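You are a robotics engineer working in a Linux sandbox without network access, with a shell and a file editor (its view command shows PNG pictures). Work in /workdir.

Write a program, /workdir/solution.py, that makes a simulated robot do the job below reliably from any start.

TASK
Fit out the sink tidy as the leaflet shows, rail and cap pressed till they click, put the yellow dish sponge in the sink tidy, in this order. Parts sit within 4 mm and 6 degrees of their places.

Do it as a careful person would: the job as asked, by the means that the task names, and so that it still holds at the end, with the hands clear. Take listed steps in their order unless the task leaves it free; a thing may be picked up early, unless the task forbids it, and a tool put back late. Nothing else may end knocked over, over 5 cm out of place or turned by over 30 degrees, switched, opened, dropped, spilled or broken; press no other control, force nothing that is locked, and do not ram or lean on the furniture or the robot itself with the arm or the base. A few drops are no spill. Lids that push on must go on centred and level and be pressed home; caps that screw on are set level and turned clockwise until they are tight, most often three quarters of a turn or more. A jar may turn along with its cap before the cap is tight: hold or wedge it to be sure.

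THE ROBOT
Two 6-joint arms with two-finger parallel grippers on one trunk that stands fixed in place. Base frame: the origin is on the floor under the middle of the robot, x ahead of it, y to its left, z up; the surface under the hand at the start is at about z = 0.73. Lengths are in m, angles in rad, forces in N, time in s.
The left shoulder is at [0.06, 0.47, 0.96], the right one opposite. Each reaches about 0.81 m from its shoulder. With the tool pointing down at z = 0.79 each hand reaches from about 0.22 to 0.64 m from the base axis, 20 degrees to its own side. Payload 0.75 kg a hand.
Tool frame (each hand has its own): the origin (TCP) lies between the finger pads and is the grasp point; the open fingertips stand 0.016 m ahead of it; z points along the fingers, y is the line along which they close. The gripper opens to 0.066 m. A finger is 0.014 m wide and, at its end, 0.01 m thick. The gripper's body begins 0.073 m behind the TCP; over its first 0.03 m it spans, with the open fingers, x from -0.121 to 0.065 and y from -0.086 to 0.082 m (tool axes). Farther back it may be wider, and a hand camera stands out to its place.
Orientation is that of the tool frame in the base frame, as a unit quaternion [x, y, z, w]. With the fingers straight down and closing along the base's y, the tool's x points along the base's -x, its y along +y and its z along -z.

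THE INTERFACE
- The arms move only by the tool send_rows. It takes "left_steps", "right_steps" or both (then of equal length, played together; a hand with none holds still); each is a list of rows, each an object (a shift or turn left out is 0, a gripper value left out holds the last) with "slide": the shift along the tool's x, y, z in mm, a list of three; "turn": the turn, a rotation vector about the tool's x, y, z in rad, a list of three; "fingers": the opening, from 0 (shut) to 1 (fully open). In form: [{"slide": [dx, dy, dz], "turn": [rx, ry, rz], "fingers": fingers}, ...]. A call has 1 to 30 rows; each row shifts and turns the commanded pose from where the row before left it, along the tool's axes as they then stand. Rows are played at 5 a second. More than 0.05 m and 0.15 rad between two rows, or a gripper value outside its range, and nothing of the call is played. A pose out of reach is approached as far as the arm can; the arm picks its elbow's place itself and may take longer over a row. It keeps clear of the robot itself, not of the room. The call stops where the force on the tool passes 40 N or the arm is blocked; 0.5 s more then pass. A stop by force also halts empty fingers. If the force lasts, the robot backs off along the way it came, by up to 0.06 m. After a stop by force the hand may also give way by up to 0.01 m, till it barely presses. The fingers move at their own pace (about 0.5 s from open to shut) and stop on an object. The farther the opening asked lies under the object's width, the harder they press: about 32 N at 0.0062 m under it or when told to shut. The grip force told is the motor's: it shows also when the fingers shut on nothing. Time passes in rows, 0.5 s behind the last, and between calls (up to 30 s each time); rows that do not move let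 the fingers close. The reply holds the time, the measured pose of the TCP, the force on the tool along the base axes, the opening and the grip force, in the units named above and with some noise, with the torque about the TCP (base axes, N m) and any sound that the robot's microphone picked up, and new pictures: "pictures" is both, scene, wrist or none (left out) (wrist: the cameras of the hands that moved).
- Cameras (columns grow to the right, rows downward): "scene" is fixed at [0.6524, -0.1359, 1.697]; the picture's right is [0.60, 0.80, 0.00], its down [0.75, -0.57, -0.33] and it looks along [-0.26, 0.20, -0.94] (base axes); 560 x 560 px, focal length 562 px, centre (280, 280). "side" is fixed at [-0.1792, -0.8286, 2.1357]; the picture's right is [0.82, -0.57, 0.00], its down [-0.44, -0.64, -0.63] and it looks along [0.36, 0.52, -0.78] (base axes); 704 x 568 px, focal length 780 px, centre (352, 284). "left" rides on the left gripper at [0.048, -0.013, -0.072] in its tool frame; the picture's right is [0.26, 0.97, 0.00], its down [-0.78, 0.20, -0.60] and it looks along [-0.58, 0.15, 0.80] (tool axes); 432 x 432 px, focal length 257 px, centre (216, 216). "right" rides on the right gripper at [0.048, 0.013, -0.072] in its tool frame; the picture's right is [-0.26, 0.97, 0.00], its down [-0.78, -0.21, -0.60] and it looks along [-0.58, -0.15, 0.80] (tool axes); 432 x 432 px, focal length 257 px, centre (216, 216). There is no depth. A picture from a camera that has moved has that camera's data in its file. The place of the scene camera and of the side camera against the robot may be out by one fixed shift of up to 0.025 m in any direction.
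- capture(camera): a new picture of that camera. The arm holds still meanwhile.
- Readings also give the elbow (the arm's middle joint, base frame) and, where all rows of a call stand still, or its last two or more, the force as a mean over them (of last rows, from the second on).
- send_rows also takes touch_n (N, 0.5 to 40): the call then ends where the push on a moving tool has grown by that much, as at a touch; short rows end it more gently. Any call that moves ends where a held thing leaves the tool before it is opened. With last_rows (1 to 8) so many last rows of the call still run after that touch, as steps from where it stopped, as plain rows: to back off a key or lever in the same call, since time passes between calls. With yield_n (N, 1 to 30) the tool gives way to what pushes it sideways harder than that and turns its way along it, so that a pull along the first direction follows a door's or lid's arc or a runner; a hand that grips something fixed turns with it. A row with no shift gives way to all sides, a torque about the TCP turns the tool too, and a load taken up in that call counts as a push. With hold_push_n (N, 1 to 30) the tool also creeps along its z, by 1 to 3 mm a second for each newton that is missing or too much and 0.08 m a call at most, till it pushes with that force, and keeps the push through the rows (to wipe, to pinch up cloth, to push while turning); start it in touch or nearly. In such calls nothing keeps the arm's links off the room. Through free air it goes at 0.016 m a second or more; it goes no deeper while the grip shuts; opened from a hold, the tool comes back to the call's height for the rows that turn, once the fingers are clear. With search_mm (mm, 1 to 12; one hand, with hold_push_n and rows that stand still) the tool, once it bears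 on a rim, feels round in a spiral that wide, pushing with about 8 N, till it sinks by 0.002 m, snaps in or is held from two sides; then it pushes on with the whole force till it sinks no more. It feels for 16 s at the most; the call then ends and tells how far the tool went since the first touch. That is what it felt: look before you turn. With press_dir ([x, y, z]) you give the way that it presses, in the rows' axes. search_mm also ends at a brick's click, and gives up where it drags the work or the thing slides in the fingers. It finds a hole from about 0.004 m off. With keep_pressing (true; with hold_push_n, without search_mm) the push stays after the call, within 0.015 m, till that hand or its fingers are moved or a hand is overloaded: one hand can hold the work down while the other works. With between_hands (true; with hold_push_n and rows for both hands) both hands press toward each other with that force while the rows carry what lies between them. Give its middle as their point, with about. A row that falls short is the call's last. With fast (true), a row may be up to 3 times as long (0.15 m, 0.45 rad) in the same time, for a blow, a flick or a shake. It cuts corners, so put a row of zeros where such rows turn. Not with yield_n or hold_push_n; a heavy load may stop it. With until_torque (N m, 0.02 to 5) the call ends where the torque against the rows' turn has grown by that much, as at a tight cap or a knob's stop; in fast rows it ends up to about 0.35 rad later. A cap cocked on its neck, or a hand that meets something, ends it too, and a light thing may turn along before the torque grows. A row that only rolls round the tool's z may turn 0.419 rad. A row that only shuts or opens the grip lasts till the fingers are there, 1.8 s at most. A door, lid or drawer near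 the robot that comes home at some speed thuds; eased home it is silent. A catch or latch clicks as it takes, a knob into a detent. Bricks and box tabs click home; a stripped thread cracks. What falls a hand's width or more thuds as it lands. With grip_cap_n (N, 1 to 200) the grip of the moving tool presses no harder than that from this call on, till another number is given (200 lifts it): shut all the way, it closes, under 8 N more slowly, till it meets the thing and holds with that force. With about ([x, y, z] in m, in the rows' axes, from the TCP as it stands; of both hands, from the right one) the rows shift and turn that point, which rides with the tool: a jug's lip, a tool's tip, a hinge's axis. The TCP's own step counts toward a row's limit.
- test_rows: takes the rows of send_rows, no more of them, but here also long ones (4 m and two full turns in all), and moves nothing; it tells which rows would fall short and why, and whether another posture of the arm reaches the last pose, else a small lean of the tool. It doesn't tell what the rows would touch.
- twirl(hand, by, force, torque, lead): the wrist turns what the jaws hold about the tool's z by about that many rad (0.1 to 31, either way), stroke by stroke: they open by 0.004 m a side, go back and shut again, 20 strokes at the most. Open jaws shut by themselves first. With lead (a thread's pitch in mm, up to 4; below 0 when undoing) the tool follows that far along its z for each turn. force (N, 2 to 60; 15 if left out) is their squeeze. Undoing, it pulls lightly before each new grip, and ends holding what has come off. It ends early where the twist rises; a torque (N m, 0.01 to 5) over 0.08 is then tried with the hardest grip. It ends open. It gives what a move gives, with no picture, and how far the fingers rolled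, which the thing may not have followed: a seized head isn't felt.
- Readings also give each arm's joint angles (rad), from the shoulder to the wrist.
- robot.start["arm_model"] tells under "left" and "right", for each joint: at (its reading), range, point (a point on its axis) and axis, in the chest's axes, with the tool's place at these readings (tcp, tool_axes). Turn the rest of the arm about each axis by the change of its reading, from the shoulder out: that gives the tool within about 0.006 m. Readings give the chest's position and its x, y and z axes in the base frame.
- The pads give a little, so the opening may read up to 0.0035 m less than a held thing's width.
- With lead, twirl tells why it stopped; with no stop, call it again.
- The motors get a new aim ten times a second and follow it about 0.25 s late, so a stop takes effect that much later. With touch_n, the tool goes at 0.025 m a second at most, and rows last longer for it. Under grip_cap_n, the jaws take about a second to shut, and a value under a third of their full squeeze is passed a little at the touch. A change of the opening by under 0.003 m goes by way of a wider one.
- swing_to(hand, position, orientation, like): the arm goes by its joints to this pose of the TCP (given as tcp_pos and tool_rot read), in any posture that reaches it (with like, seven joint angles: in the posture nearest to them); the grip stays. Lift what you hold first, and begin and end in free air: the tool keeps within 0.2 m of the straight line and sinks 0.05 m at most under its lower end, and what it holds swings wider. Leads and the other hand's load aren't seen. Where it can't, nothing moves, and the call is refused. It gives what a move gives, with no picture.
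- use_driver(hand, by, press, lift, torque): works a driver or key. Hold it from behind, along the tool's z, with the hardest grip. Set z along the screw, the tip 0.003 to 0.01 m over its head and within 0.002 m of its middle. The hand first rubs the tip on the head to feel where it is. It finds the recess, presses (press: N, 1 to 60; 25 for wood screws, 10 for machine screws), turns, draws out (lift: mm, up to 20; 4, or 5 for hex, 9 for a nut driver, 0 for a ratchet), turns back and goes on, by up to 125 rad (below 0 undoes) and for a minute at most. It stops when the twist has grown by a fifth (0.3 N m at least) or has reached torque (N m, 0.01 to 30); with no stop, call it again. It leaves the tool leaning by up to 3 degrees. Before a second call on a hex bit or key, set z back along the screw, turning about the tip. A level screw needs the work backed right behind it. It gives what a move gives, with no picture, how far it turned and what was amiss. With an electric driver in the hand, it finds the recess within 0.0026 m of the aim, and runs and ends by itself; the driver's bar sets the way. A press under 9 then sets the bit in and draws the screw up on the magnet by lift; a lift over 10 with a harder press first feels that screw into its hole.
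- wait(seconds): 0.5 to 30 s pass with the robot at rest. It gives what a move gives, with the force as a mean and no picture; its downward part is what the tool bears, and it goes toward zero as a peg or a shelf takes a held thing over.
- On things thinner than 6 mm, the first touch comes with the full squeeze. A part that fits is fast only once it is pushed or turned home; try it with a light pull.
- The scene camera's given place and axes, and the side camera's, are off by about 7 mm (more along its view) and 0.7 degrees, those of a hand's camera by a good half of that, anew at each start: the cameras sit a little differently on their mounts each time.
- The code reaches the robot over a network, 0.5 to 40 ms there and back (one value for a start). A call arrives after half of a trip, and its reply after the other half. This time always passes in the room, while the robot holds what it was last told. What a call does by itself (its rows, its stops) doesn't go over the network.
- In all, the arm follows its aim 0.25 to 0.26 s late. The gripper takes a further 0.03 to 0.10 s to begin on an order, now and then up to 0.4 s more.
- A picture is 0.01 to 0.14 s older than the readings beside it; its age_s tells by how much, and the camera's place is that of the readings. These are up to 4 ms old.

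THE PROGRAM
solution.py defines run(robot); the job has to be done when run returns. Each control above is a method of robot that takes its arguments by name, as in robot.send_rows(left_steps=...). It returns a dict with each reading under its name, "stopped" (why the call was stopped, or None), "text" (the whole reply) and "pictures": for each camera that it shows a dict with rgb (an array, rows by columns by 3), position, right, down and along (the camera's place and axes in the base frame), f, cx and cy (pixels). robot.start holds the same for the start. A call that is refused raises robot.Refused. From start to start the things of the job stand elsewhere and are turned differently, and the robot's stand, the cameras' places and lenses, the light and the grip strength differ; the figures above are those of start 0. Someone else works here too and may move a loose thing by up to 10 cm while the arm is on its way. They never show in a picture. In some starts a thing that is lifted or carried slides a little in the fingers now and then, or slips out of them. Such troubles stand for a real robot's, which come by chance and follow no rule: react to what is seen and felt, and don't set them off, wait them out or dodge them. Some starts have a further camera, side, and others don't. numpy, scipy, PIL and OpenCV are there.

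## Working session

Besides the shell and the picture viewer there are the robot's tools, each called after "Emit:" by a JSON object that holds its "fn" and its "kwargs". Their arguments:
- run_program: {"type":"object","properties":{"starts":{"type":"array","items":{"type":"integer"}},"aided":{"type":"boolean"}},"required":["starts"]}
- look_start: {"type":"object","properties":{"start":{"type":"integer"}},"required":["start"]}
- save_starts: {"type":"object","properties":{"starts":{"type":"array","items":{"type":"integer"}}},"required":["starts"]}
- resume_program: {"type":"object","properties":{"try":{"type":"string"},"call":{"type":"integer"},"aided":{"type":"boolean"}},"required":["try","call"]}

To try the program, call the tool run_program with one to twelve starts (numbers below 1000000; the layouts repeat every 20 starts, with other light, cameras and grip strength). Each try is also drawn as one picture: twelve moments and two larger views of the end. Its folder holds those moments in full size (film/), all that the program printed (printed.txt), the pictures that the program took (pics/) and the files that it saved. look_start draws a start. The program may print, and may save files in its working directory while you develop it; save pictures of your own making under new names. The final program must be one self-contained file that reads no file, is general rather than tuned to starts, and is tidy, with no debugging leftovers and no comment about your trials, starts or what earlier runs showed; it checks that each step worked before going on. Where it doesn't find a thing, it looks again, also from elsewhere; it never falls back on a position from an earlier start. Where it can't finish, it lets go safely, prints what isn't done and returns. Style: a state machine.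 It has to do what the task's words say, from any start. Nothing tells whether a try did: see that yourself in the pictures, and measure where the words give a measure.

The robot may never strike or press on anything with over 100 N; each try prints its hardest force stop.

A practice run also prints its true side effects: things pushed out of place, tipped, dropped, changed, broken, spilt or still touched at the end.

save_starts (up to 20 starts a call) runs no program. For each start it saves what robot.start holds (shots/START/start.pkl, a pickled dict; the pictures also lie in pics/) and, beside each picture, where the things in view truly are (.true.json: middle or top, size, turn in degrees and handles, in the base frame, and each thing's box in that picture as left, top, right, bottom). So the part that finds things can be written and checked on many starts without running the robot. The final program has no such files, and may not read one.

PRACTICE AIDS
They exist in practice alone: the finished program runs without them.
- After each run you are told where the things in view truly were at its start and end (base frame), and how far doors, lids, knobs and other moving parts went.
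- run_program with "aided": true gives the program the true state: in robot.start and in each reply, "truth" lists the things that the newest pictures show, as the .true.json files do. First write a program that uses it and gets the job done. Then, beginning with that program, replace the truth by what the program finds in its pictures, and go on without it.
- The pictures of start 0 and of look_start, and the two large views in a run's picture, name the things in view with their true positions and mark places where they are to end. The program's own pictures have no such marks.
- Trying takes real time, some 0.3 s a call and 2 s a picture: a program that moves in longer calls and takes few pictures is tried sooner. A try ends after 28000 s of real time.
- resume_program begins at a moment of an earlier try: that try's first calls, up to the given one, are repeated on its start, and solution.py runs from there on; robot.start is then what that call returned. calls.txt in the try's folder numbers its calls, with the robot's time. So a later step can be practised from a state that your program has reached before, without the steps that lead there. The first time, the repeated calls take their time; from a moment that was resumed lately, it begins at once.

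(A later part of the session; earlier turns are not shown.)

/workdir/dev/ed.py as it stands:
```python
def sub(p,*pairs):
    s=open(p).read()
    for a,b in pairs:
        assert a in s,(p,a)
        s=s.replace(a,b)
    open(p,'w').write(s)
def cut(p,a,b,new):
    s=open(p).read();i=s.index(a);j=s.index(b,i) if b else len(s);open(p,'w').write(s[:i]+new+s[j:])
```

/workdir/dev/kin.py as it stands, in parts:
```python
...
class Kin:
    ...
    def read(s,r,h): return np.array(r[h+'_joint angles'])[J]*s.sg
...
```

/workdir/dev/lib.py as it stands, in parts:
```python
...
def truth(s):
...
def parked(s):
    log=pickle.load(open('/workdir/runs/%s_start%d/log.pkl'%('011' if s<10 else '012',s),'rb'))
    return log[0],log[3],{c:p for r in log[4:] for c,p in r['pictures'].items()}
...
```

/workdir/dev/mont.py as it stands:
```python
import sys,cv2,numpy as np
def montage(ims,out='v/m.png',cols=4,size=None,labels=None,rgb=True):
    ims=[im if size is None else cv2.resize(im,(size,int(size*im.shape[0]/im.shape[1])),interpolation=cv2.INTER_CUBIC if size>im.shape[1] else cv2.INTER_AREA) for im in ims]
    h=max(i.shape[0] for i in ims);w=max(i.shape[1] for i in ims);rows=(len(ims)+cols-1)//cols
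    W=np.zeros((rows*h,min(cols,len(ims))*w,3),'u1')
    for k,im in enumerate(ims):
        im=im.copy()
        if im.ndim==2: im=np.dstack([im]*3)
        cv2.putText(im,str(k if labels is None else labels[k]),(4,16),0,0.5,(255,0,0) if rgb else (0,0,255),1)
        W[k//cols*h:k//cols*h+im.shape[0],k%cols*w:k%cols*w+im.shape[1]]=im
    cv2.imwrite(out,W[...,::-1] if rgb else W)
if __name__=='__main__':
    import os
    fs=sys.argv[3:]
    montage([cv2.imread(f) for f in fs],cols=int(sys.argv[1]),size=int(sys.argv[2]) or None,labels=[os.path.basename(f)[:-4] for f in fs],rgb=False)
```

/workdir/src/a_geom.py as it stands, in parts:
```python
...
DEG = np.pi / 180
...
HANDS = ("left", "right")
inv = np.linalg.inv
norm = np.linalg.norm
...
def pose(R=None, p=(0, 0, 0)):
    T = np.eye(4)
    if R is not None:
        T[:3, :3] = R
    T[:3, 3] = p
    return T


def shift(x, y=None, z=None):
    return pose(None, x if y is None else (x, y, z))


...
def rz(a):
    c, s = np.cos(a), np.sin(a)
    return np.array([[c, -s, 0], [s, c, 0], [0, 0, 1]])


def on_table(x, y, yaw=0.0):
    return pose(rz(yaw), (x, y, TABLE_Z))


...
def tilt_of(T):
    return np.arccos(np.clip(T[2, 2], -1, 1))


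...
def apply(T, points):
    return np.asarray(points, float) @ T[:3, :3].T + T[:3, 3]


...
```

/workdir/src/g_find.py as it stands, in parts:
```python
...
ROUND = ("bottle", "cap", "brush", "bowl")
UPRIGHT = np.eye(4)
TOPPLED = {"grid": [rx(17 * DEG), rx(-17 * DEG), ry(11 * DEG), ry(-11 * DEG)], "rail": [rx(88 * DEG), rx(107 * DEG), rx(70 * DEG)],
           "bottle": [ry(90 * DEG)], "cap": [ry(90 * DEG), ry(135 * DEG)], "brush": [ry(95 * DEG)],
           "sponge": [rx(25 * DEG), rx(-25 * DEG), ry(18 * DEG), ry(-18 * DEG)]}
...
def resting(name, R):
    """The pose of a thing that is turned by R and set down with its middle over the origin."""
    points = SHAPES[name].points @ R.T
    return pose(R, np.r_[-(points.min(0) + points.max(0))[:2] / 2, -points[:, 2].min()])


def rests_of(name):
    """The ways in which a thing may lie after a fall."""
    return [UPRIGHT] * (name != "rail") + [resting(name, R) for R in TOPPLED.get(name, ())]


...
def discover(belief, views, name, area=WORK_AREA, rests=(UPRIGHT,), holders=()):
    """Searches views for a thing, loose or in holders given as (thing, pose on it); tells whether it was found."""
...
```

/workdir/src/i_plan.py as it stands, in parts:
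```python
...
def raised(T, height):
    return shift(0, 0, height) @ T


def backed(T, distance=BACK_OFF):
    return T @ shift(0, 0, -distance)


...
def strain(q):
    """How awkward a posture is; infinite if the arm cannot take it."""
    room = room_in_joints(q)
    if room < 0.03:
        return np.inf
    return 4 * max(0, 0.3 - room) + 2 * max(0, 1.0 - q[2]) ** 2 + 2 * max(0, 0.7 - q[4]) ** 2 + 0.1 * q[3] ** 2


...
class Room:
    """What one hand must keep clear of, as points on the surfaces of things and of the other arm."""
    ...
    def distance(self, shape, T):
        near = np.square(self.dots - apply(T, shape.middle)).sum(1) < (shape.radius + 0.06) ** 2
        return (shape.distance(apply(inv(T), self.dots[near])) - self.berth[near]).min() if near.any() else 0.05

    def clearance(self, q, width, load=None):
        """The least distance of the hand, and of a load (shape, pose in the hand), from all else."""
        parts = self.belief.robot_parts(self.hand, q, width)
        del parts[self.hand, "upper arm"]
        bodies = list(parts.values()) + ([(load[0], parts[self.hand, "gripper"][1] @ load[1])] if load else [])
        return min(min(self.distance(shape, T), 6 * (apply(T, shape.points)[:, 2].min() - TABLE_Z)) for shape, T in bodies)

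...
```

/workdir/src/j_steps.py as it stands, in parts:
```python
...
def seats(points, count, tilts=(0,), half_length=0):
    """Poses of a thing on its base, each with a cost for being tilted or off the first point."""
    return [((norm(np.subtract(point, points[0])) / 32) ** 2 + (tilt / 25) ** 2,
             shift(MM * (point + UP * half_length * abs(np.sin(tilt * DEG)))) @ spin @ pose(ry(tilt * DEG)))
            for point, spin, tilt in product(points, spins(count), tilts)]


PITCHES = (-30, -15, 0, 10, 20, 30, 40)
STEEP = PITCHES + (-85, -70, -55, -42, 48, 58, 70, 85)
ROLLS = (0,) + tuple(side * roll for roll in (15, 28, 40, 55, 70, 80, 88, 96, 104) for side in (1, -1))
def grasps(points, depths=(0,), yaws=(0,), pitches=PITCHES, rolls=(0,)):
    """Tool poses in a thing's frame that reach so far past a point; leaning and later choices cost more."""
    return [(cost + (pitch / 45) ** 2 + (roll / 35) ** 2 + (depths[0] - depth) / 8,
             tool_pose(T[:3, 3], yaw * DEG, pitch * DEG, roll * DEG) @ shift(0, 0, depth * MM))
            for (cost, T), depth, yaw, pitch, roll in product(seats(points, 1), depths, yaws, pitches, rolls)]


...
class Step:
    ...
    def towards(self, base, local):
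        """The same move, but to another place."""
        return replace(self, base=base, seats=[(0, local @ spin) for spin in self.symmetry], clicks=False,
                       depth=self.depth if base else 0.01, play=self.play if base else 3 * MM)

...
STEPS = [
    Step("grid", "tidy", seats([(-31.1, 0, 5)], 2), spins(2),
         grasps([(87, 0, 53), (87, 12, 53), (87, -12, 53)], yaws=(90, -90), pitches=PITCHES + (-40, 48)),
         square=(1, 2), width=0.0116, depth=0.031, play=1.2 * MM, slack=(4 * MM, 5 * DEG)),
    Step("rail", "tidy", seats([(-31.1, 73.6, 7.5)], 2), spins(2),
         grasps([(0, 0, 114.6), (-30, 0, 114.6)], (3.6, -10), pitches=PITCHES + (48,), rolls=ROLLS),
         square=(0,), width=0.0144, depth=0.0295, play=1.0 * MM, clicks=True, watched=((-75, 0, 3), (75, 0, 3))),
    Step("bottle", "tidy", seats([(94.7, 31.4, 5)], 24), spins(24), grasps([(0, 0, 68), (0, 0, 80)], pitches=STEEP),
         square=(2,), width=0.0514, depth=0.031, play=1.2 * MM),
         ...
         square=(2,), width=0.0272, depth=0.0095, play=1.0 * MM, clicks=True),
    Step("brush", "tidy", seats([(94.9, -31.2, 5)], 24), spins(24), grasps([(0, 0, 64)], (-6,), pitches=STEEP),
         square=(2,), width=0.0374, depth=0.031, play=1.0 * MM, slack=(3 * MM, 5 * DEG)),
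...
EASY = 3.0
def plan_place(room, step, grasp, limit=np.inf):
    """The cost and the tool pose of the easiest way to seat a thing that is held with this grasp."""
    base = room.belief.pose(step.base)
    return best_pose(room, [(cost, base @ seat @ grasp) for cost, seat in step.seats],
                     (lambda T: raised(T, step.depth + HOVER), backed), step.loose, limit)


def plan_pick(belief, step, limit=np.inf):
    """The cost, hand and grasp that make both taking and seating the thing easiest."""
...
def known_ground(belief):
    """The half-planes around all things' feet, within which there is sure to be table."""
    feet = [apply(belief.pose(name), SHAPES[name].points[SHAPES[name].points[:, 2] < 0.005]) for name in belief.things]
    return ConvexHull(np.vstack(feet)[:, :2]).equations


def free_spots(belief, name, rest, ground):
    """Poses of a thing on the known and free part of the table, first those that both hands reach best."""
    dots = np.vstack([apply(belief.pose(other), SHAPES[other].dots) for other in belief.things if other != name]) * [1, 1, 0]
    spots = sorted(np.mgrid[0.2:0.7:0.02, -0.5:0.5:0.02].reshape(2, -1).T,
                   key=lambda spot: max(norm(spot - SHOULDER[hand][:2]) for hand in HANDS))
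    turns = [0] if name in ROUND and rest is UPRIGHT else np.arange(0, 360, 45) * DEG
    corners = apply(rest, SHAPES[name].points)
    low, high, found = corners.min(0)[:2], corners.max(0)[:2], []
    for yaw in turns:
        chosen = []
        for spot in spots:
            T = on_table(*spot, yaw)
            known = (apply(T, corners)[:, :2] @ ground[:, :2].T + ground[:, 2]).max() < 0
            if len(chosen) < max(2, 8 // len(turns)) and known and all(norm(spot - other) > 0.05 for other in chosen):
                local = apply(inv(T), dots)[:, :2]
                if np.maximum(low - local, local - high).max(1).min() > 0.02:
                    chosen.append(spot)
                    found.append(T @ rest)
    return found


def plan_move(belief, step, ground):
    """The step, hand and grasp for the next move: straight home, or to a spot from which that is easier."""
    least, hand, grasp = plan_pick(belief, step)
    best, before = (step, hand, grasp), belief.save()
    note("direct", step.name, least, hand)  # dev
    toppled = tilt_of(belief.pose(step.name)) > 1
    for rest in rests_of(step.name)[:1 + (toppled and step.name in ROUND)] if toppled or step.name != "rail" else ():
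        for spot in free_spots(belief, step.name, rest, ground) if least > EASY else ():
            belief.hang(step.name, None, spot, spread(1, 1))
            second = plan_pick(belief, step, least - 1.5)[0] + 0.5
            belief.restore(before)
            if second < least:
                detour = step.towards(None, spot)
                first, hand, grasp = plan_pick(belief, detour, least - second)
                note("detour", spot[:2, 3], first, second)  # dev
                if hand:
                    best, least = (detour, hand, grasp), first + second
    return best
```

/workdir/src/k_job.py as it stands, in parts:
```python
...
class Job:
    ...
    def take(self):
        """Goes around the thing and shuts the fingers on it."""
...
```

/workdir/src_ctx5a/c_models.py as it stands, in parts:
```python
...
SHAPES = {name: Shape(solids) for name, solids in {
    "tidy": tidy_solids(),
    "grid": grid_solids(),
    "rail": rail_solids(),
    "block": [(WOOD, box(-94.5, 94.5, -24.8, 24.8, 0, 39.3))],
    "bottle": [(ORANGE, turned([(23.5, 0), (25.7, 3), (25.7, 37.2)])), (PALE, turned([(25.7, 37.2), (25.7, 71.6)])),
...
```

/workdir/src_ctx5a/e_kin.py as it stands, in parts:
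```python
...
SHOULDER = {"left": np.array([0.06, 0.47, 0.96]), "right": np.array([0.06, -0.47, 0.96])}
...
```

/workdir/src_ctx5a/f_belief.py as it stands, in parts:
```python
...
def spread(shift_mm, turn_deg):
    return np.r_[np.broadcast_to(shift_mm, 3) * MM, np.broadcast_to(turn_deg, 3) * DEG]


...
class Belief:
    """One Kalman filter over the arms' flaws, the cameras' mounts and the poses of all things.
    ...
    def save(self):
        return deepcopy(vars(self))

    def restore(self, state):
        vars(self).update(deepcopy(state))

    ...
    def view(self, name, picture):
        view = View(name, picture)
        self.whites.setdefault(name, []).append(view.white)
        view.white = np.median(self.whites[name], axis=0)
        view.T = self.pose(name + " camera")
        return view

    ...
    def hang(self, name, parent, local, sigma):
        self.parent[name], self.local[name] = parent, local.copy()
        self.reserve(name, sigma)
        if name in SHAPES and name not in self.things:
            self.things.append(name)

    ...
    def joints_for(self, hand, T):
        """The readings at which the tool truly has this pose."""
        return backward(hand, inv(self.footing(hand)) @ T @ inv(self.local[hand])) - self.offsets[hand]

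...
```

```bash
cd /workdir && cat > dev/p3.py <<'E'
# p3.py name restindex layouts : plan for toppled things
exec(open("/workdir/dev/lib.py").read())
def note(*a): pass
from multiprocessing import Pool
name,ri=sys.argv[1],int(sys.argv[2])
def one(s):
    st,rep,pics=parked(s);B=Belief(st);B.take(rep);tr=truth(s);t=time.time();rng=np.random.default_rng(s)
    discover(B,[B.view('scene',pics['scene'])],'leaflet')
    if 'bowl' not in tr: tr['bowl']=on_table(*(tr['sponge'][:2,3]+[0,.042]))
    for n,T in tr.items():
        if n!='leaflet': B.hang(n,None,T,spread(.5,.3))
    ground=known_ground(B)
    for step in STEPS:
        if step.name==name: break
        B.hang(step.name,step.base,step.seats[0][1],spread(.5,.3))
    out=[];base=B.save();rest=resting(name,TOPPLED[name][ri])
    for k in range(3):
        B.restore(base)
        for _ in range(300):
            if name=='rail':
                side=rng.choice([0,np.pi]);T=tr['block']@pose(rz(side))@shift(rng.normal()*.01,-(.085 if ri==0 else .06)-rng.random()*.02,0)@pose(rz(rng.normal()*.15))@rest
            else: T=on_table(*(tr[name][:2,3]+rng.normal(size=2)*.04),rng.random()*6.28)@rest
            if min(SHAPES[n].distance(apply(inv(B.pose(n))@T,SHAPES[name].dots)).min() for n in B.things if n!=name and not(ri and n=='block'))>.002: break
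        else: out.append('-');continue
        B.hang(name,None,T,spread(1,1));o=''
        for j in range(3):
            mv,h,G=plan_move(B,step,ground)
            if h is None: o+='NONE(%.2f,%.2f)'%tuple(apply(B.pose(name),SHAPES[name].middle)[:2]);break
            room=Room(B,h,without=[name]);c,P=plan_place(room,mv,G)
            o+='%s%.0f/%.1f%s'%(h[0],np.arccos(-G[2,2])/DEG,c,'' if mv is step else '>' if tilt_of(mv.seats[0][1])<1 else '~')
            if mv is step: break
            B.hang(name,None,mv.seats[0][1],spread(1,1))
        out.append(o)
    print(s,'%.0fs'%(time.time()-t),' | '.join(out),flush=True)
Pool(2).map(one,list(map(int,sys.argv[3:] or range(20))),1)
E
timeout 280 ./py dev/p3.py brush 0 0 1 2 3 4 5 6 7 11 12; timeout 280 ./py dev/p3.py rail 0 0 1 2 3 4 5 7 11
```

```text
0 40s r85/0.7>r0/0.0 | r42/0.1>r0/0.0 | r70/0.2>r0/0.0
1 53s NONE(0.53,-0.20) | NONE(0.49,-0.21) | NONE(0.52,-0.23)
3 30s NONE(0.67,-0.55) | r58/1.7 | r42/0.9
4 14s r55/0.1>r0/0.0 | r42/0.0>r0/0.0 | r42/0.0>r0/0.0
2 68s NONE(0.67,-0.24) | NONE(0.57,-0.14) | NONE(0.65,-0.18)
5 34s r58/0.1>r15/0.1 | r70/0.1~r42/1.9 | NONE(0.52,-0.19)
6 25s r55/0.1>r0/0.0 | r55/0.1>r0/0.0 | r85/0.8>r0/0.0
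7 30s r55/0.1>r0/0.0 | r55/0.1>r0/0.0 | r55/0.1>r0/0.0
11 31s NONE(0.27,-0.25) | r42/0.9 | r42/0.9
12 20s r55/0.1>r0/0.0 | r55/0.1>r0/0.0 | r42/0.9
0 42s NONE(0.61,-0.14) | NONE(0.61,-0.14) | NONE(0.60,-0.14)
1 46s r80/0.6 | r81/1.1 | r80/0.6
3 9s NONE(0.70,-0.29) | NONE(0.68,-0.26) | NONE(0.69,-0.26)
4 27s NONE(0.69,-0.21) | NONE(0.68,-0.22) | NONE(0.69,-0.18)
5 45s NONE(0.54,-0.14) | NONE(0.75,-0.18) | NONE(0.55,-0.15)
2 112s r80/3.1~l80/0.8 | r80/3.1~l80/0.8 | r80/3.1~l80/0.8
11 8s - | - | -
7 53s NONE(0.62,-0.22) | NONE(0.63,-0.23) | NONE(0.62,-0.22)
```

```bash
cd /workdir && python3 - <<'E'
exec(open('dev/ed.py').read())
sub('src/j_steps.py',("STEEP = PITCHES + (-85, -70, -55, -42, 48, 58, 70, 85)","STEEP = PITCHES + (-135, -120, -105, -88, -70, -55, -42, 48, 58, 70, 88, 105, 120)"))
sub('dev/p3.py',("            if h is None: o+=","""            if h is None and os.environ.get('WHY'):
                X=B.pose(name);print('axis',X[:3,2],'spots',[len(free_spots(B,name,r,ground)) for r in rests_of(name)])
                rows=[]
                for hh in HANDS:
                  room=Room(B,hh,without=[name])
                  for lean,g in step.grasps:
                    for kk,spin in enumerate(step.symmetry):
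                        T=X@spin@g;qs=[B.joints_for(hh,Y) for Y in (T,backed(T),raised(T,.05))];ss=[strain(q) for q in qs]
                        if max(ss)<np.inf and T[2,2]<-.4:
                            c=[room.clearance(q,step.loose)*1e3 for q in qs];rows.append((-min(c),'%s spin %d lean %.0f %s %s'%(hh,kk,np.arccos(-g[2,2])/DEG,np.array(ss),np.round(c))))
                for r in sorted(rows)[:3]: print('   ',r[1])
            if h is None: o+="""))
E
WHY=1 timeout 500 ./py dev/p3.py brush 0 1 2 5 11
```

```text
axis [ 0.62  0.78 -0.09] spots [8, 16]
    right spin 13 lean 105 [0.52 0.03 0.17] [13. 48. 35.]
    right spin 1 lean 105 [0.52 0.03 0.17] [13. 48. 35.]
    right spin 1 lean 120 [0.05 0.04 0.03] [ 3. 43. 29.]
axis [-0.95 -0.3  -0.09] spots [8, 16]
    right spin 11 lean 120 [0.72 1.02 0.36] [ 5. 34. 11.]
    right spin 10 lean 120 [0.85 1.15 0.46] [ 0. 30. 14.]
    right spin 10 lean 105 [0.07 0.03 0.03] [-2. 31. 14.]
axis [-0.97 -0.23 -0.09] spots [8, 16]
    right spin 11 lean 105 [0.12 0.01 0.01] [17. 50. 39.]
    right spin 12 lean 105 [0.18 0.   0.  ] [15. 34. 24.]
    right spin 13 lean 105 [0.44 0.3  0.09] [11. 21. 12.]
1 72s NONE(0.53,-0.20) | NONE(0.49,-0.21) | NONE(0.52,-0.23)
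axis [ 0.39 -0.92 -0.09] spots [8, 16]
    right spin 14 lean 105 [0.77 0.03 0.38] [-2. 44. 37.]
    right spin 2 lean 88 [0.78 0.03 0.4 ] [-2. 50. 50.]
    right spin 14 lean 120 [1.13 0.23 0.73] [-2. 30. 23.]
axis [-0.14 -0.99 -0.09] spots [8, 16]
    right spin 23 lean 58 [1.01 0.53 0.6 ] [-5. 27. 26.]
    right spin 11 lean 55 [0.99 0.51 0.58] [-5. 20. 20.]
    right spin 1 lean 70 [0.42 0.18 0.05] [-5. 23. 15.]
axis [-0.15  0.98 -0.09] spots [8, 16]
    right spin 10 lean 105 [0.82 0.06 0.42] [-2. 41. 27.]
    right spin 10 lean 120 [0.9  0.07 0.48] [-4. 32. 23.]
    right spin 22 lean 105 [0.82 0.06 0.42] [-8. 43. 31.]
2 88s NONE(0.67,-0.24) | NONE(0.57,-0.14) | NONE(0.65,-0.18)
5 36s r58/0.1>r15/0.1 | r70/0.1~r42/1.9 | r88/2.4>r15/0.1
11 39s r105/1.4~r42/0.9 | r42/0.9 | r42/0.9
```

```bash
cd /workdir && python3 - <<'E'
exec(open('dev/ed.py').read())
sub('src/j_steps.py',("grasps([(0, 0, 64)], (-6,), pitches=STEEP)","grasps([(0, 0, 64)], (-6, -11), pitches=STEEP)"),
("grasps([(0, 0, 68), (0, 0, 80)], pitches=STEEP)","grasps([(0, 0, 68)], (0, -10), pitches=STEEP)"))
cut('src/j_steps.py','def plan_move',None,'''def plan_detour(belief, step, rest, ground, limit):
    """The cost, step, hand and grasp for setting a thing down in a given way where it is easier to take."""
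    best, before = (np.inf, step, None, None), belief.save()
    for spot in free_spots(belief, step.name, rest, ground):
        onward = step if rest is UPRIGHT or step.name == "rail" else step.towards(None, on_table(*spot[:2, 3]))
        belief.hang(step.name, None, spot, spread(1, 1))
        second = plan_pick(belief, onward, limit - 1)[0] + 0.5
        belief.restore(before)
        detour = step.towards(None, spot)
        first, hand, grasp = plan_pick(belief, detour, limit - second)
        note("detour", spot[:2, 3], first, second) if hand else 0  # dev
        if hand:
            limit = first + second
            best = (limit, detour, hand, grasp)
    return best


def plan_move(belief, step, ground):
    """The step, hand and grasp for the next move: straight home, else by way of the table, upright or lying."""
    cost, hand, grasp = plan_pick(belief, step)
    note("direct", step.name, cost, hand)  # dev
    best, toppled = (cost, step, hand, grasp), tilt_of(belief.pose(step.name)) > 1
    if cost > EASY and step.name != "rail":
        best = min(best, plan_detour(belief, step, UPRIGHT, ground, cost), key=lambda plan: plan[0])
    if best[0] == np.inf and toppled:
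        best = plan_detour(belief, step, resting(step.name, TOPPLED[step.name][0]), ground, np.inf)
    return best[1:]
''')
E
timeout 570 ./py dev/p3.py brush 0 1 2 3 17 14 8
```

```text
2 72s r88/2.1>r0/0.0 | NONE(0.57,-0.14) | r88/2.1>r0/0.0
1 94s NONE(0.53,-0.20) | NONE(0.49,-0.21) | r70/2.5
3 44s NONE(0.67,-0.55) | r42/0.6 | r42/0.9
17 89s r55/0.1>r0/0.0 | NONE(0.62,-0.24) | r58/0.1>r0/0.0
14 137s r42/2.2 | NONE(0.21,-0.22) | r70/1.6~r58/2.6
8 138s NONE(0.25,-0.34) | NONE(0.30,-0.38) | NONE(0.28,-0.25)
```

```bash
cd /workdir && python3 - <<'E'
exec(open('dev/ed.py').read())
sub('dev/p3.py',("                for r in sorted(rows)[:3]: print('   ',r[1])","""                for r in sorted(rows)[:2]: print('   ',r[1])
                bb=B.save();rr=resting(name,TOPPLED[name][0])
                for sp in free_spots(B,name,rr,ground)[::2]:
                    B.hang(name,None,sp,spread(1,1));c2=plan_pick(B,step.towards(None,on_table(*sp[:2,3])))[0];B.restore(bb)
                    print('     ',sp[:2,3],sp[:2,2],'second %.1f first %.1f'%(c2,plan_pick(B,step.towards(None,sp))[0]))"""),("for k in range(3):","for k in range(int(os.environ.get('N',3))):"))
E
N=1 WHY=1 timeout 570 ./py dev/p3.py brush 0 1 8
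```

```text
axis [ 0.62  0.78 -0.09] spots [8, 16]
    right spin 1 lean 105 [0.48 0.01 0.14] [13. 50. 37.]
    right spin 13 lean 105 [0.52 0.03 0.17] [13. 48. 35.]
      [0.48 0.  ] [1. 0.] second inf first inf
      [ 0.49 -0.03] [0.7 0.7] second inf first inf
      [ 0.5  -0.04] [0. 1.] second inf first inf
      [ 0.53 -0.03] [-0.7  0.7] second inf first inf
      [ 0.56 -0.  ] [-1.  0.] second inf first inf
      [0.55 0.03] [-0.7 -0.7] second inf first inf
      [0.5  0.04] [-0. -1.] second inf first inf
      [0.47 0.03] [ 0.7 -0.7] second inf first inf
1 59s NONE(0.53,-0.20)
axis [-0.42  0.91 -0.09] spots [8, 16]
    right spin 14 lean 120 [0.02 0.02 0.02] [22. 50. 18.]
    right spin 2 lean 105 [0.01 0.   0.01] [17. 48. 17.]
      [0.48 0.  ] [1. 0.] second inf first inf
      [ 0.49 -0.03] [0.7 0.7] second inf first inf
      [ 0.5  -0.04] [0. 1.] second inf first inf
      [ 0.55 -0.03] [-0.7  0.7] second inf first inf
      [ 0.56 -0.  ] [-1.  0.] second inf first inf
      [0.55 0.03] [-0.7 -0.7] second inf first inf
      [0.5  0.04] [-0. -1.] second inf first inf
      [0.49 0.03] [ 0.7 -0.7] second inf first inf
8 89s NONE(0.25,-0.34)
```

```bash
cd /workdir && python3 - <<'E'
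exec(open('dev/ed.py').read())
cut('src/j_steps.py','def free_spots','def plan_detour','''def free_spots(belief, name, rest, ground):
    """Poses of a thing on the known and free part of the table: some midway between the arms, some handy for one."""
    dots = np.vstack([apply(belief.pose(other), SHAPES[other].dots) for other in belief.things if other != name])
    corners = apply(rest, SHAPES[name].points)
    low, high = corners.min(0)[:2], corners.max(0)[:2]
    spots = np.mgrid[0.2:0.7:0.02, -0.5:0.5:0.02].reshape(2, -1).T
    reach = np.array([norm(spots - SHOULDER[hand][:2], axis=1) for hand in HANDS])
    turns = [0] if name in ROUND and rest is UPRIGHT else np.arange(0, 360, 45) * DEG
    for yaw, unhandy in product(turns, (reach.max(0), abs(reach.min(0) - 0.42))):
        chosen = []
        for spot in spots[np.argsort(unhandy)]:
            T = on_table(*spot, yaw)
            known = (apply(T, corners)[:, :2] @ ground[:, :2].T + ground[:, 2]).max() < 0
            if known and all(norm(spot - other) > 0.05 for other in chosen):
                local = apply(inv(T), dots)[:, :2]
                if np.maximum(low - local, local - high).max(1).min() > 0.02:
                    chosen.append(spot)
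                    yield T @ rest
            if len(chosen) == max(2, 8 // len(turns)):
                break


''')
sub('src/j_steps.py',("for spot in free_spots(belief, step.name, rest, ground):","for spot in list(free_spots(belief, step.name, rest, ground)):"),
("""            best = (limit, detour, hand, grasp)
""","""            best = (limit, detour, hand, grasp)
        if rest is not UPRIGHT and hand:
            break
"""))
s=open('dev/p3.py').read();i=s.index("                bb=B.save()");j=s.index("            if h is None: o+=")
open('dev/p3.py','w').write((s[:i]+s[j:]).replace("'spots',[len(free_spots(B,name,r,ground)) for r in rests_of(name)]",""))
E
N=2 timeout 570 ./py dev/p3.py brush 0 1 8 14 17
```

```text
1 112s r88/2.2>r0/0.0 | r105/0.1~r70/0.2>r0/0.0
8 193s r88/0.3~r70/0.1>r0/0.0 | r88/0.3~r70/0.1>r0/0.0
14 171s r42/2.2 | NONE(0.21,-0.22)
17 132s r55/0.1>r0/0.0 | NONE(0.62,-0.24)
```

```bash
cd /workdir && ls && cat build && wc -l src/*
```

```text
build
dev
leaf.py
lg
pics
py
runs
shots
solution.py
src
src_ctx5a
start0
tab.py
v
#!/usr/bin/env python3
import sys,glob,re
s='\n\n\n'.join(open(f).read().strip('\n') for f in sorted(glob.glob('/workdir/src/*.py')))+'\n'
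if sys.argv[1]=='dev':
    s+=open('/workdir/dev/tail.py').read()
    for f in sys.argv[2:]: s+='\n'+open(f).read()
else: s=''.join(l for l in s.splitlines(True) if not l.rstrip().endswith('# dev'))
compile(s,'solution.py','exec')
open('/workdir/solution.py','w').write(s);print(len(s.splitlines()),'lines')
   93 src/a_geom.py
   88 src/b_shape.py
   82 src/c_models.py
  162 src/d_view.py
   45 src/e_kin.py
  223 src/f_belief.py
  214 src/g_find.py
  120 src/h_arm.py
  133 src/i_plan.py
  165 src/j_steps.py
  407 src/k_job.py
 1732 total
```

```bash
cd /workdir && cat src/k_job.py
```

```text
# ---------------------------------------------------------------- the job

THINGS = ("leaflet", "tidy", "block", "rail", "sponge", "grid", "bottle", "brush", "cap")
LOOKOUTS = [(hand, backward(hand, tool_pose((0.36, side * y, 1.0), 0, -15 * DEG)))
            for y in (0.08, 0.3) for hand, side in zip(HANDS[::-1], (-1, 1))]
MOST_VISITS = 16


def squared(step, local, grip_point):
    """A thing's pose in the hand once the fingers have drawn it to their middle and turned it square."""
    for axis in step.square:
        way = local[:3, axis]
        local = pose(rot(np.cross(way, way * [1, 0, 1]))) @ local
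    return shift(0, -apply(local, grip_point)[1], 0) @ local


class Job:
    """The state machine: each state does its part, checks it and returns the next state."""

    def __init__(self, robot):
        self.robot, self.belief = robot, Belief(robot.start)
        self.arms = {hand: Arm(robot, self.belief, hand) for hand in HANDS}
        self.step, self.hand, self.eyes = STEPS[0], "left", ()
        self.grasp = self.seat = self.origin = self.ground = None
        self.done, self.clicked, self.strays = set(), set(), set()
        self.stopping = False

    def run(self):
        state, visits = self.survey, Counter()
        while state:
            visit = (self.step.name, self.step.base, self.stopping, state)
            visits[visit] += 1
            note("STATE", state.__name__, self.step.name, self.hand)  # dev
            try:
                state = state() if visits[visit] <= MOST_VISITS else self.give_up
            except self.robot.Refused as refusal:
                print("The robot refused a call:", refusal)
                state = None if state == self.let_go else self.give_up
        left = [step.name for step in self.review()]
        print("Not done: " + ", ".join(left) if left else "The tidy is fitted out and the sponge is in it.")

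    # ---- what the states share

    @property
    def arm(self):
        return self.arms[self.hand]

    @property
    def in_hand(self):
        return self.belief.local[self.step.name]

    def holding(self):
        return 0.55 * self.step.width < self.arm.width < self.step.width + 0.004

    def load(self, hand):
        """The shape of what a hand holds and its pose in the hand, if there is any."""
        belief = self.belief
        return next(((SHAPES[name], belief.local[name]) for name in belief.things if belief.parent[name] == hand), None)

    def review(self):
        """The steps still to do; a part that was seen at home counts until it is plainly out of place."""
        self.done = {step.name for step in STEPS if step.is_home(self.belief, 2.5 if step.name in self.done else 1)
                     and (step.name in self.clicked or not step.clicks)}
        return [step for step in STEPS if step.name not in self.done]

    def capture(self, *cameras):
        belief = self.belief
        belief.take(self.robot.wait(seconds=0.5))
        return [belief.view(name, belief.listen(self.robot.capture(camera=name))["pictures"][name]) for name in cameras]

    def look(self, *cameras):
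        """Brings the belief up to date; tells for each thing in sight whether it was found."""
        for name in self.belief.trackable():
            held = self.belief.parent[name] in HANDS
            self.belief.loosen(name, spread((0.5, 0.1, 0.5), (0.5, 0.7, 0.3)) if held else spread((0.15, 0.15, 0), (0, 0, 0.1)))
        views = self.capture(*cameras)
        note_before(self, views)  # dev
        for view in views:
            if view.name != self.hand:
                align(self.belief, view)
        found = track(self.belief, views)
        note_after(self, views)  # dev
        return found

    def find(self, views, name, area=WORK_AREA):
        """Searches for a thing; one that was lost may lie in any way, or have dropped into its holder."""
        holders = [IN_BLOCK] * (name == "rail")
        if name not in self.strays:
            return discover(self.belief, views, name, area, rests_of(name)[:name != "rail"], holders)
        holders += [(step.base, step.seats[0][1]) for step in STEPS if step.name == name]
        return discover(self.belief, views, name, area, rests_of(name), holders)

    def lose(self, name):
        self.belief.forget(name)
        self.strays.add(name)

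    def travel(self, hand, q):
        """Takes a hand, with what it holds, through free air to these joint angles."""
        if abs(q - self.arms[hand].q).max() < 0.05:
            return True
        load = self.load(hand)
        path = Room(self.belief, hand).route(q, load)
        return path is not None and self.arms[hand].follow(path, step=0.025 if load else 0.04, rest=2)

    def park(self):
        return all([self.travel(hand, PARK[hand]) for hand in (OTHER[self.hand], self.hand)])

    def watch(self, hands, targets, shunned=np.zeros(3)):
        """Takes the best placed of these hands to where its camera sees the target points; gives the camera."""
        cost, q, hand = min((best_viewpoint(self.belief, hand, targets, shunned) + (hand,) for hand in hands), key=lambda v: v[0])
        note("watch", hand, cost)  # dev
        if q is None or not self.arms[hand].grip(FULL_WIDTH) or not self.travel(hand, q):
            return ()
        return (hand,)

    def opening(self, T):
        """The widest opening for the thing that leaves the fingers room at this tool pose; None if there is no room."""
        room, q = Room(self.belief, self.hand, without=[self.step.name]), self.belief.joints_for(self.hand, T)
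        widths = np.linspace(self.step.wide, self.step.loose, 4)
        rooms = [room.clearance(q, width) for width in widths]
        return next((width for width, free in zip(widths, rooms) if free >= np.clip(rooms[-1], -0.001, 0.005)), None)

    def grasp_pose(self):
        return self.belief.pose(self.step.name) @ self.grasp

    def home_pose(self, height):
        """The tool pose that has the held thing so far above its seat."""
        return raised(self.belief.pose(self.step.base) @ self.seat @ inv(self.in_hand), height)

    def misfit(self):
        """How the held thing stands off its seat."""
        return gap(self.belief.pose(self.step.base) @ self.seat, self.belief.pose(self.step.name))

    def sink(self, height):
        """Lowers the held thing to a height over its seat; tells how far short it stays."""
        self.arm.glide(self.arm.pose, raised(self.arm.pose, height - self.misfit()[2]))
        note("sink", height / MM, self.misfit() / spread(1, 1))  # dev
        return self.misfit()[2] - height

    # ---- states: finding the things

    def survey(self):
        """Clears the view, and finds out how the hand cameras sit from where they see the fingers."""
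        for hand, arm in self.arms.items():
            arm.swing(PARK[hand])
        for view in self.capture(*HANDS):
            self.belief.fit([view], [(view.name, "finger+"), (view.name, "finger-")])
        return self.seek

    def seek(self):
        """Searches for the things whose place is not known, from more and more viewpoints."""
        belief = self.belief
        for hand, q in [(None, None)] + LOOKOUTS:
            if not (self.park() and (hand is None or self.travel(hand, q))):
                continue
            scene, *close = self.capture("scene", *HANDS)
            note_before(self, [scene] + close)  # dev
            for views in ([scene], close):
                for view in views:
                    align(belief, view)
                    belief.fit([view], belief.trackable())
                for name in THINGS:
                    if name not in belief.things:
                        self.find(views, name)
            note_after(self, [scene] + close)  # dev
            if all(name in belief.things for name in ["tidy"] + [step.name for step in STEPS]):
                return self.inspect
        return self.give_up

    def inspect(self):
        """Sees from close by how a thing lies that was lost and found again."""
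        belief = self.belief
        name = next((name for name in THINGS if name in self.strays and name in belief.things), None)
        if name is None:
            return self.choose
        T = belief.pose(name)
        self.park()
        eyes = self.watch(HANDS, apply(raised(T, 0.02), SHAPES[name].dots[::20]))
        views = self.capture("scene", *eyes)
        note_before(self, views)  # dev
        belief.forget(name)
        for view in views:
            align(belief, view)
        track(belief, views)
        found = self.find(views, name, around(T @ shift(SHAPES[name].middle), 0.12))
        note_after(self, views)  # dev
        if not found:
            belief.things.append(name)
        self.strays.remove(name)
        return self.inspect

    def choose(self):
        """Checks all things with the hands out of the way, and plans the next move."""
        belief = self.belief
        if self.stopping or not self.park():
            return self.give_up
        missing = [name for name, found in self.look("scene").items() if not found and name not in self.done]
        for name in missing:
            self.lose(name)
        if missing:
            return self.seek
        if not self.review():
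            return None
        if "sponge" not in self.done:
            discover(belief, self.capture("scene"), "bowl", around(belief.pose("sponge"), 0.1))
        if self.ground is None:
            self.ground = known_ground(belief)
        step, hand, self.grasp = plan_move(belief, self.review()[0], self.ground)
        if hand is None:
            return self.give_up
        self.step, self.hand = step, hand
        return self.approach

    # ---- states: taking a thing

    def approach(self):
        """Goes to a hand's width from the thing and sees whether all is still as planned."""
        goal = self.grasp_pose()
        if not (self.arm.grip(self.step.wide) and self.travel(self.hand, self.belief.joints_for(self.hand, backed(goal)))):
            return self.choose
        found = self.look(self.hand, "scene")
        moved = norm(gap(goal, self.grasp_pose()) * [1, 1, 1, 0.1, 0.1, 0.1])
        return self.line_up if found.get(self.step.name) and moved < 0.015 else self.choose

    def line_up(self):
        """Brings the open fingers in line with the thing."""
        goal = backed(self.grasp_pose(), NEAR)
        if not (self.opening(self.grasp_pose()) and self.arm.arrive(goal, goal[:3, 2], tolerance=1.5 * MM, tries=3)):
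            return self.retreat
        found = self.look(self.hand, "scene")
        off = norm((inv(self.arm.pose) @ self.grasp_pose())[:2, 3])
        if not found.get(self.step.name) or off > 0.015:
            return self.retreat
        return self.take if off < 2.5 * MM else self.line_up

    def take(self):
        """Goes around the thing and shuts the fingers on it."""
        belief, step, arm = self.belief, self.step, self.arm
        width = self.opening(self.grasp_pose())
        if width is None or not (width == step.wide or arm.grip(width)):
            return self.retreat
        arm.glide(arm.pose, backed(arm.pose, -(inv(arm.pose) @ self.grasp_pose())[2, 3]), 0.004, touch_n=18)
        self.look(self.hand)
        local = inv(arm.pose) @ belief.pose(step.name)
        note("before shut", gap(np.eye(4), local @ self.grasp) / spread(1, 1), "open", width / MM)  # dev
        if norm((local @ self.grasp)[:3, 3]) > 5 * MM:
            return self.retreat
        arm.grip(0, grip_cap_n=step.squeeze)
        note("width", arm.width / MM)  # dev
        if not self.holding():
            arm.grip(width, grip_cap_n=200)
            return self.retreat
        self.origin = (belief.parent[step.name], belief.local[step.name])
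        self.clicked.discard(step.name)
        belief.hang(step.name, self.hand, squared(step, local, self.grasp[:3, 3]), spread((1, 0.3, 1), (1, 1.5, 0.7)))
        return self.lift

    def retreat(self):
        self.arm.line(backed(self.arm.pose), step=0.01, learn=False)
        return self.choose

    def lift(self):
        self.arm.line(raised(self.arm.pose, LIFT), step=0.008, rest=2)
        if self.origin[0]:
            self.belief.loosen(self.origin[0], spread((2, 2, 0), (0, 0, 1)))
        if not self.holding():
            return self.recover
        self.look(self.hand, "scene")
        return self.carry

    # ---- states: seating it

    def carry(self):
        """Takes the thing to just above its seat."""
        belief, step = self.belief, self.step
        self.eyes = (self.hand,)
        self.travel(OTHER[self.hand], PARK[OTHER[self.hand]])
        _, goal = plan_place(Room(belief, self.hand), step, inv(self.in_hand))
        if goal is None:
            return self.give_up
        self.seat = inv(belief.pose(step.base)) @ goal @ self.in_hand
        arrived = self.travel(self.hand, belief.joints_for(self.hand, self.home_pose(step.depth + HOVER)))
        if not self.holding():
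            return self.recover
        self.look(self.hand, "scene")
        if not arrived or norm(self.misfit()[:2]) > 0.02:
            return self.carry
        return self.call_helper if step.watched and step.base else self.aim

    def call_helper(self):
        """Has the other hand's camera watch where the thing meets its seat."""
        T = self.belief.pose(self.step.name)
        points = apply(T, MM * np.array(self.step.watched or [(0, 0, 0)]))
        self.eyes = (self.hand,) + self.watch([OTHER[self.hand]], np.vstack([points, points - HOVER * UP]), T[:3, 1])
        if not self.holding():
            return self.recover
        self.look(*self.eyes, "scene")
        return self.aim

    def aim(self):
        """Lines the thing up with its seat until the pictures agree."""
        step = self.step
        self.arm.arrive(self.home_pose(step.depth + 0.004), -UP, self.in_hand[:3, 3], step.play)
        if not self.holding():
            return self.recover
        found = self.look(*self.eyes)
        note("aimed", self.misfit() / spread(1, 1), "doubt", self.belief.doubt(step.name, step.base) / MM)  # dev
        if found.get(step.base) is False or norm(self.misfit()[:2]) > 0.02:
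            self.look(self.hand, "scene")
            return self.carry
        return self.insert if norm(self.misfit() * [1, 1, 0, 0.05, 0.05, 0.05]) < 1.6 * step.play else self.aim

    def insert(self):
        """Lowers the thing, first just far enough to feel whether it catches on a rim."""
        step, self.belief.heard = self.step, ""
        entered = self.sink(step.depth - 0.009) < 0.0065
        if entered:
            self.sink(-0.001 if step.clicks else 0.0007)
        if not self.holding():
            return self.recover
        self.look(*self.eyes)
        note("   seen", self.misfit() / spread(1, 1))  # dev
        if entered and step.clicks:
            return self.press
        return self.release if entered and self.misfit()[2] < 2 * step.play + 0.002 else self.withdraw

    def press(self):
        """Presses harder and harder until the part clicks."""
        step, arm, belief = self.step, self.arm, self.belief
        rest = arm.command
        for force in (4, 8, 12, 16, 20):
            pressed = arm.push(rest, force, self.in_hand[:3, 3])
            note("press", force, self.misfit() / spread(1, 1), arm.reply[self.hand + "_mean force"], belief.heard)  # dev
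            if "snap" in belief.heard or not pressed or norm(self.misfit()[:2]) > 0.006:
                break
        if pressed:
            arm.push(rest, 0, self.in_hand[:3, 3])
        self.look(*self.eyes)
        note("   seen", self.misfit() / spread(1, 1))  # dev
        if "snap" in belief.heard:
            self.clicked.add(step.name)
            return self.release
        return self.withdraw

    def withdraw(self):
        """Lifts a thing that caught, for another try."""
        self.arm.line(raised(self.arm.pose, self.step.depth + HOVER - self.misfit()[2]), step=0.004, learn=False)
        if not self.holding():
            return self.recover
        self.belief.loosen(self.step.name, spread((1, 0, 1), 1.5))
        return self.call_helper

    def release(self):
        belief, step, arm = self.belief, self.step, self.arm
        local, seat = inv(belief.pose(step.base)) @ belief.pose(step.name), step.seats[0][1]
        arm.grip(self.opening(arm.pose) or step.loose, grip_cap_n=200)
        settled = pose(rz(yaw_of(local @ inv(seat))) @ seat[:3, :3], [*local[:2, 3], seat[2, 3]])
        belief.hang(step.name, step.base, local if tilt_of(seat) > 1 else settled, spread((1.5, 1.5, 1), 1.5) * step.play / MM)
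        self.travel(OTHER[self.hand], PARK[OTHER[self.hand]])
        arm.line(backed(arm.pose), step=0.01, rest=2)
        return self.check

    def check(self):
        """Sees where the thing has come to stand."""
        step = self.step
        if step.base:
            self.belief.loosen(step.base, spread((1, 1, 0), (0, 0, 0.5)))
        found = self.look(self.hand, "scene")
        note("RESULT", step.name, found.get(step.name), self.misfit() / spread(1, 1))  # dev
        if not found.get(step.name):
            self.lose(step.name)
            return self.seek
        self.review()
        return self.choose

    # ---- states: when things go wrong

    def recover(self):
        """Clears the hand that a thing has slipped out of."""
        note("SLIP", self.step.name, self.belief.pose(self.step.name)[:3, 3])  # dev
        self.lose(self.step.name)
        self.arm.line(raised(self.arm.pose, 0.05), step=0.01, learn=False)
        self.arm.grip(FULL_WIDTH, grip_cap_n=200)
        return self.seek

    def give_up(self):
        """Takes a held thing back to where it came from."""
        first, self.stopping = not self.stopping, True
        if first and self.load(self.hand):
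            self.step = self.step.towards(*self.origin)
            return self.carry
        return self.let_go

    def let_go(self):
        """Lowers what is still held until it touches, opens the fingers and clears the hands."""
        arm, load = self.arm, self.load(self.hand)
        if load:
            lowest = apply(arm.pose @ load[1], load[0].points)[:, 2].min()
            arm.line(raised(arm.pose, TABLE_Z - lowest), step=0.004, learn=False, touch_n=10)
            arm.grip(self.step.wide, grip_cap_n=200)
            self.belief.hang(self.step.name, None, self.belief.pose(self.step.name), spread(10, 10))
            arm.line(backed(arm.pose), step=0.01)
        self.park()


def run(robot):
    Job(robot).run()
```

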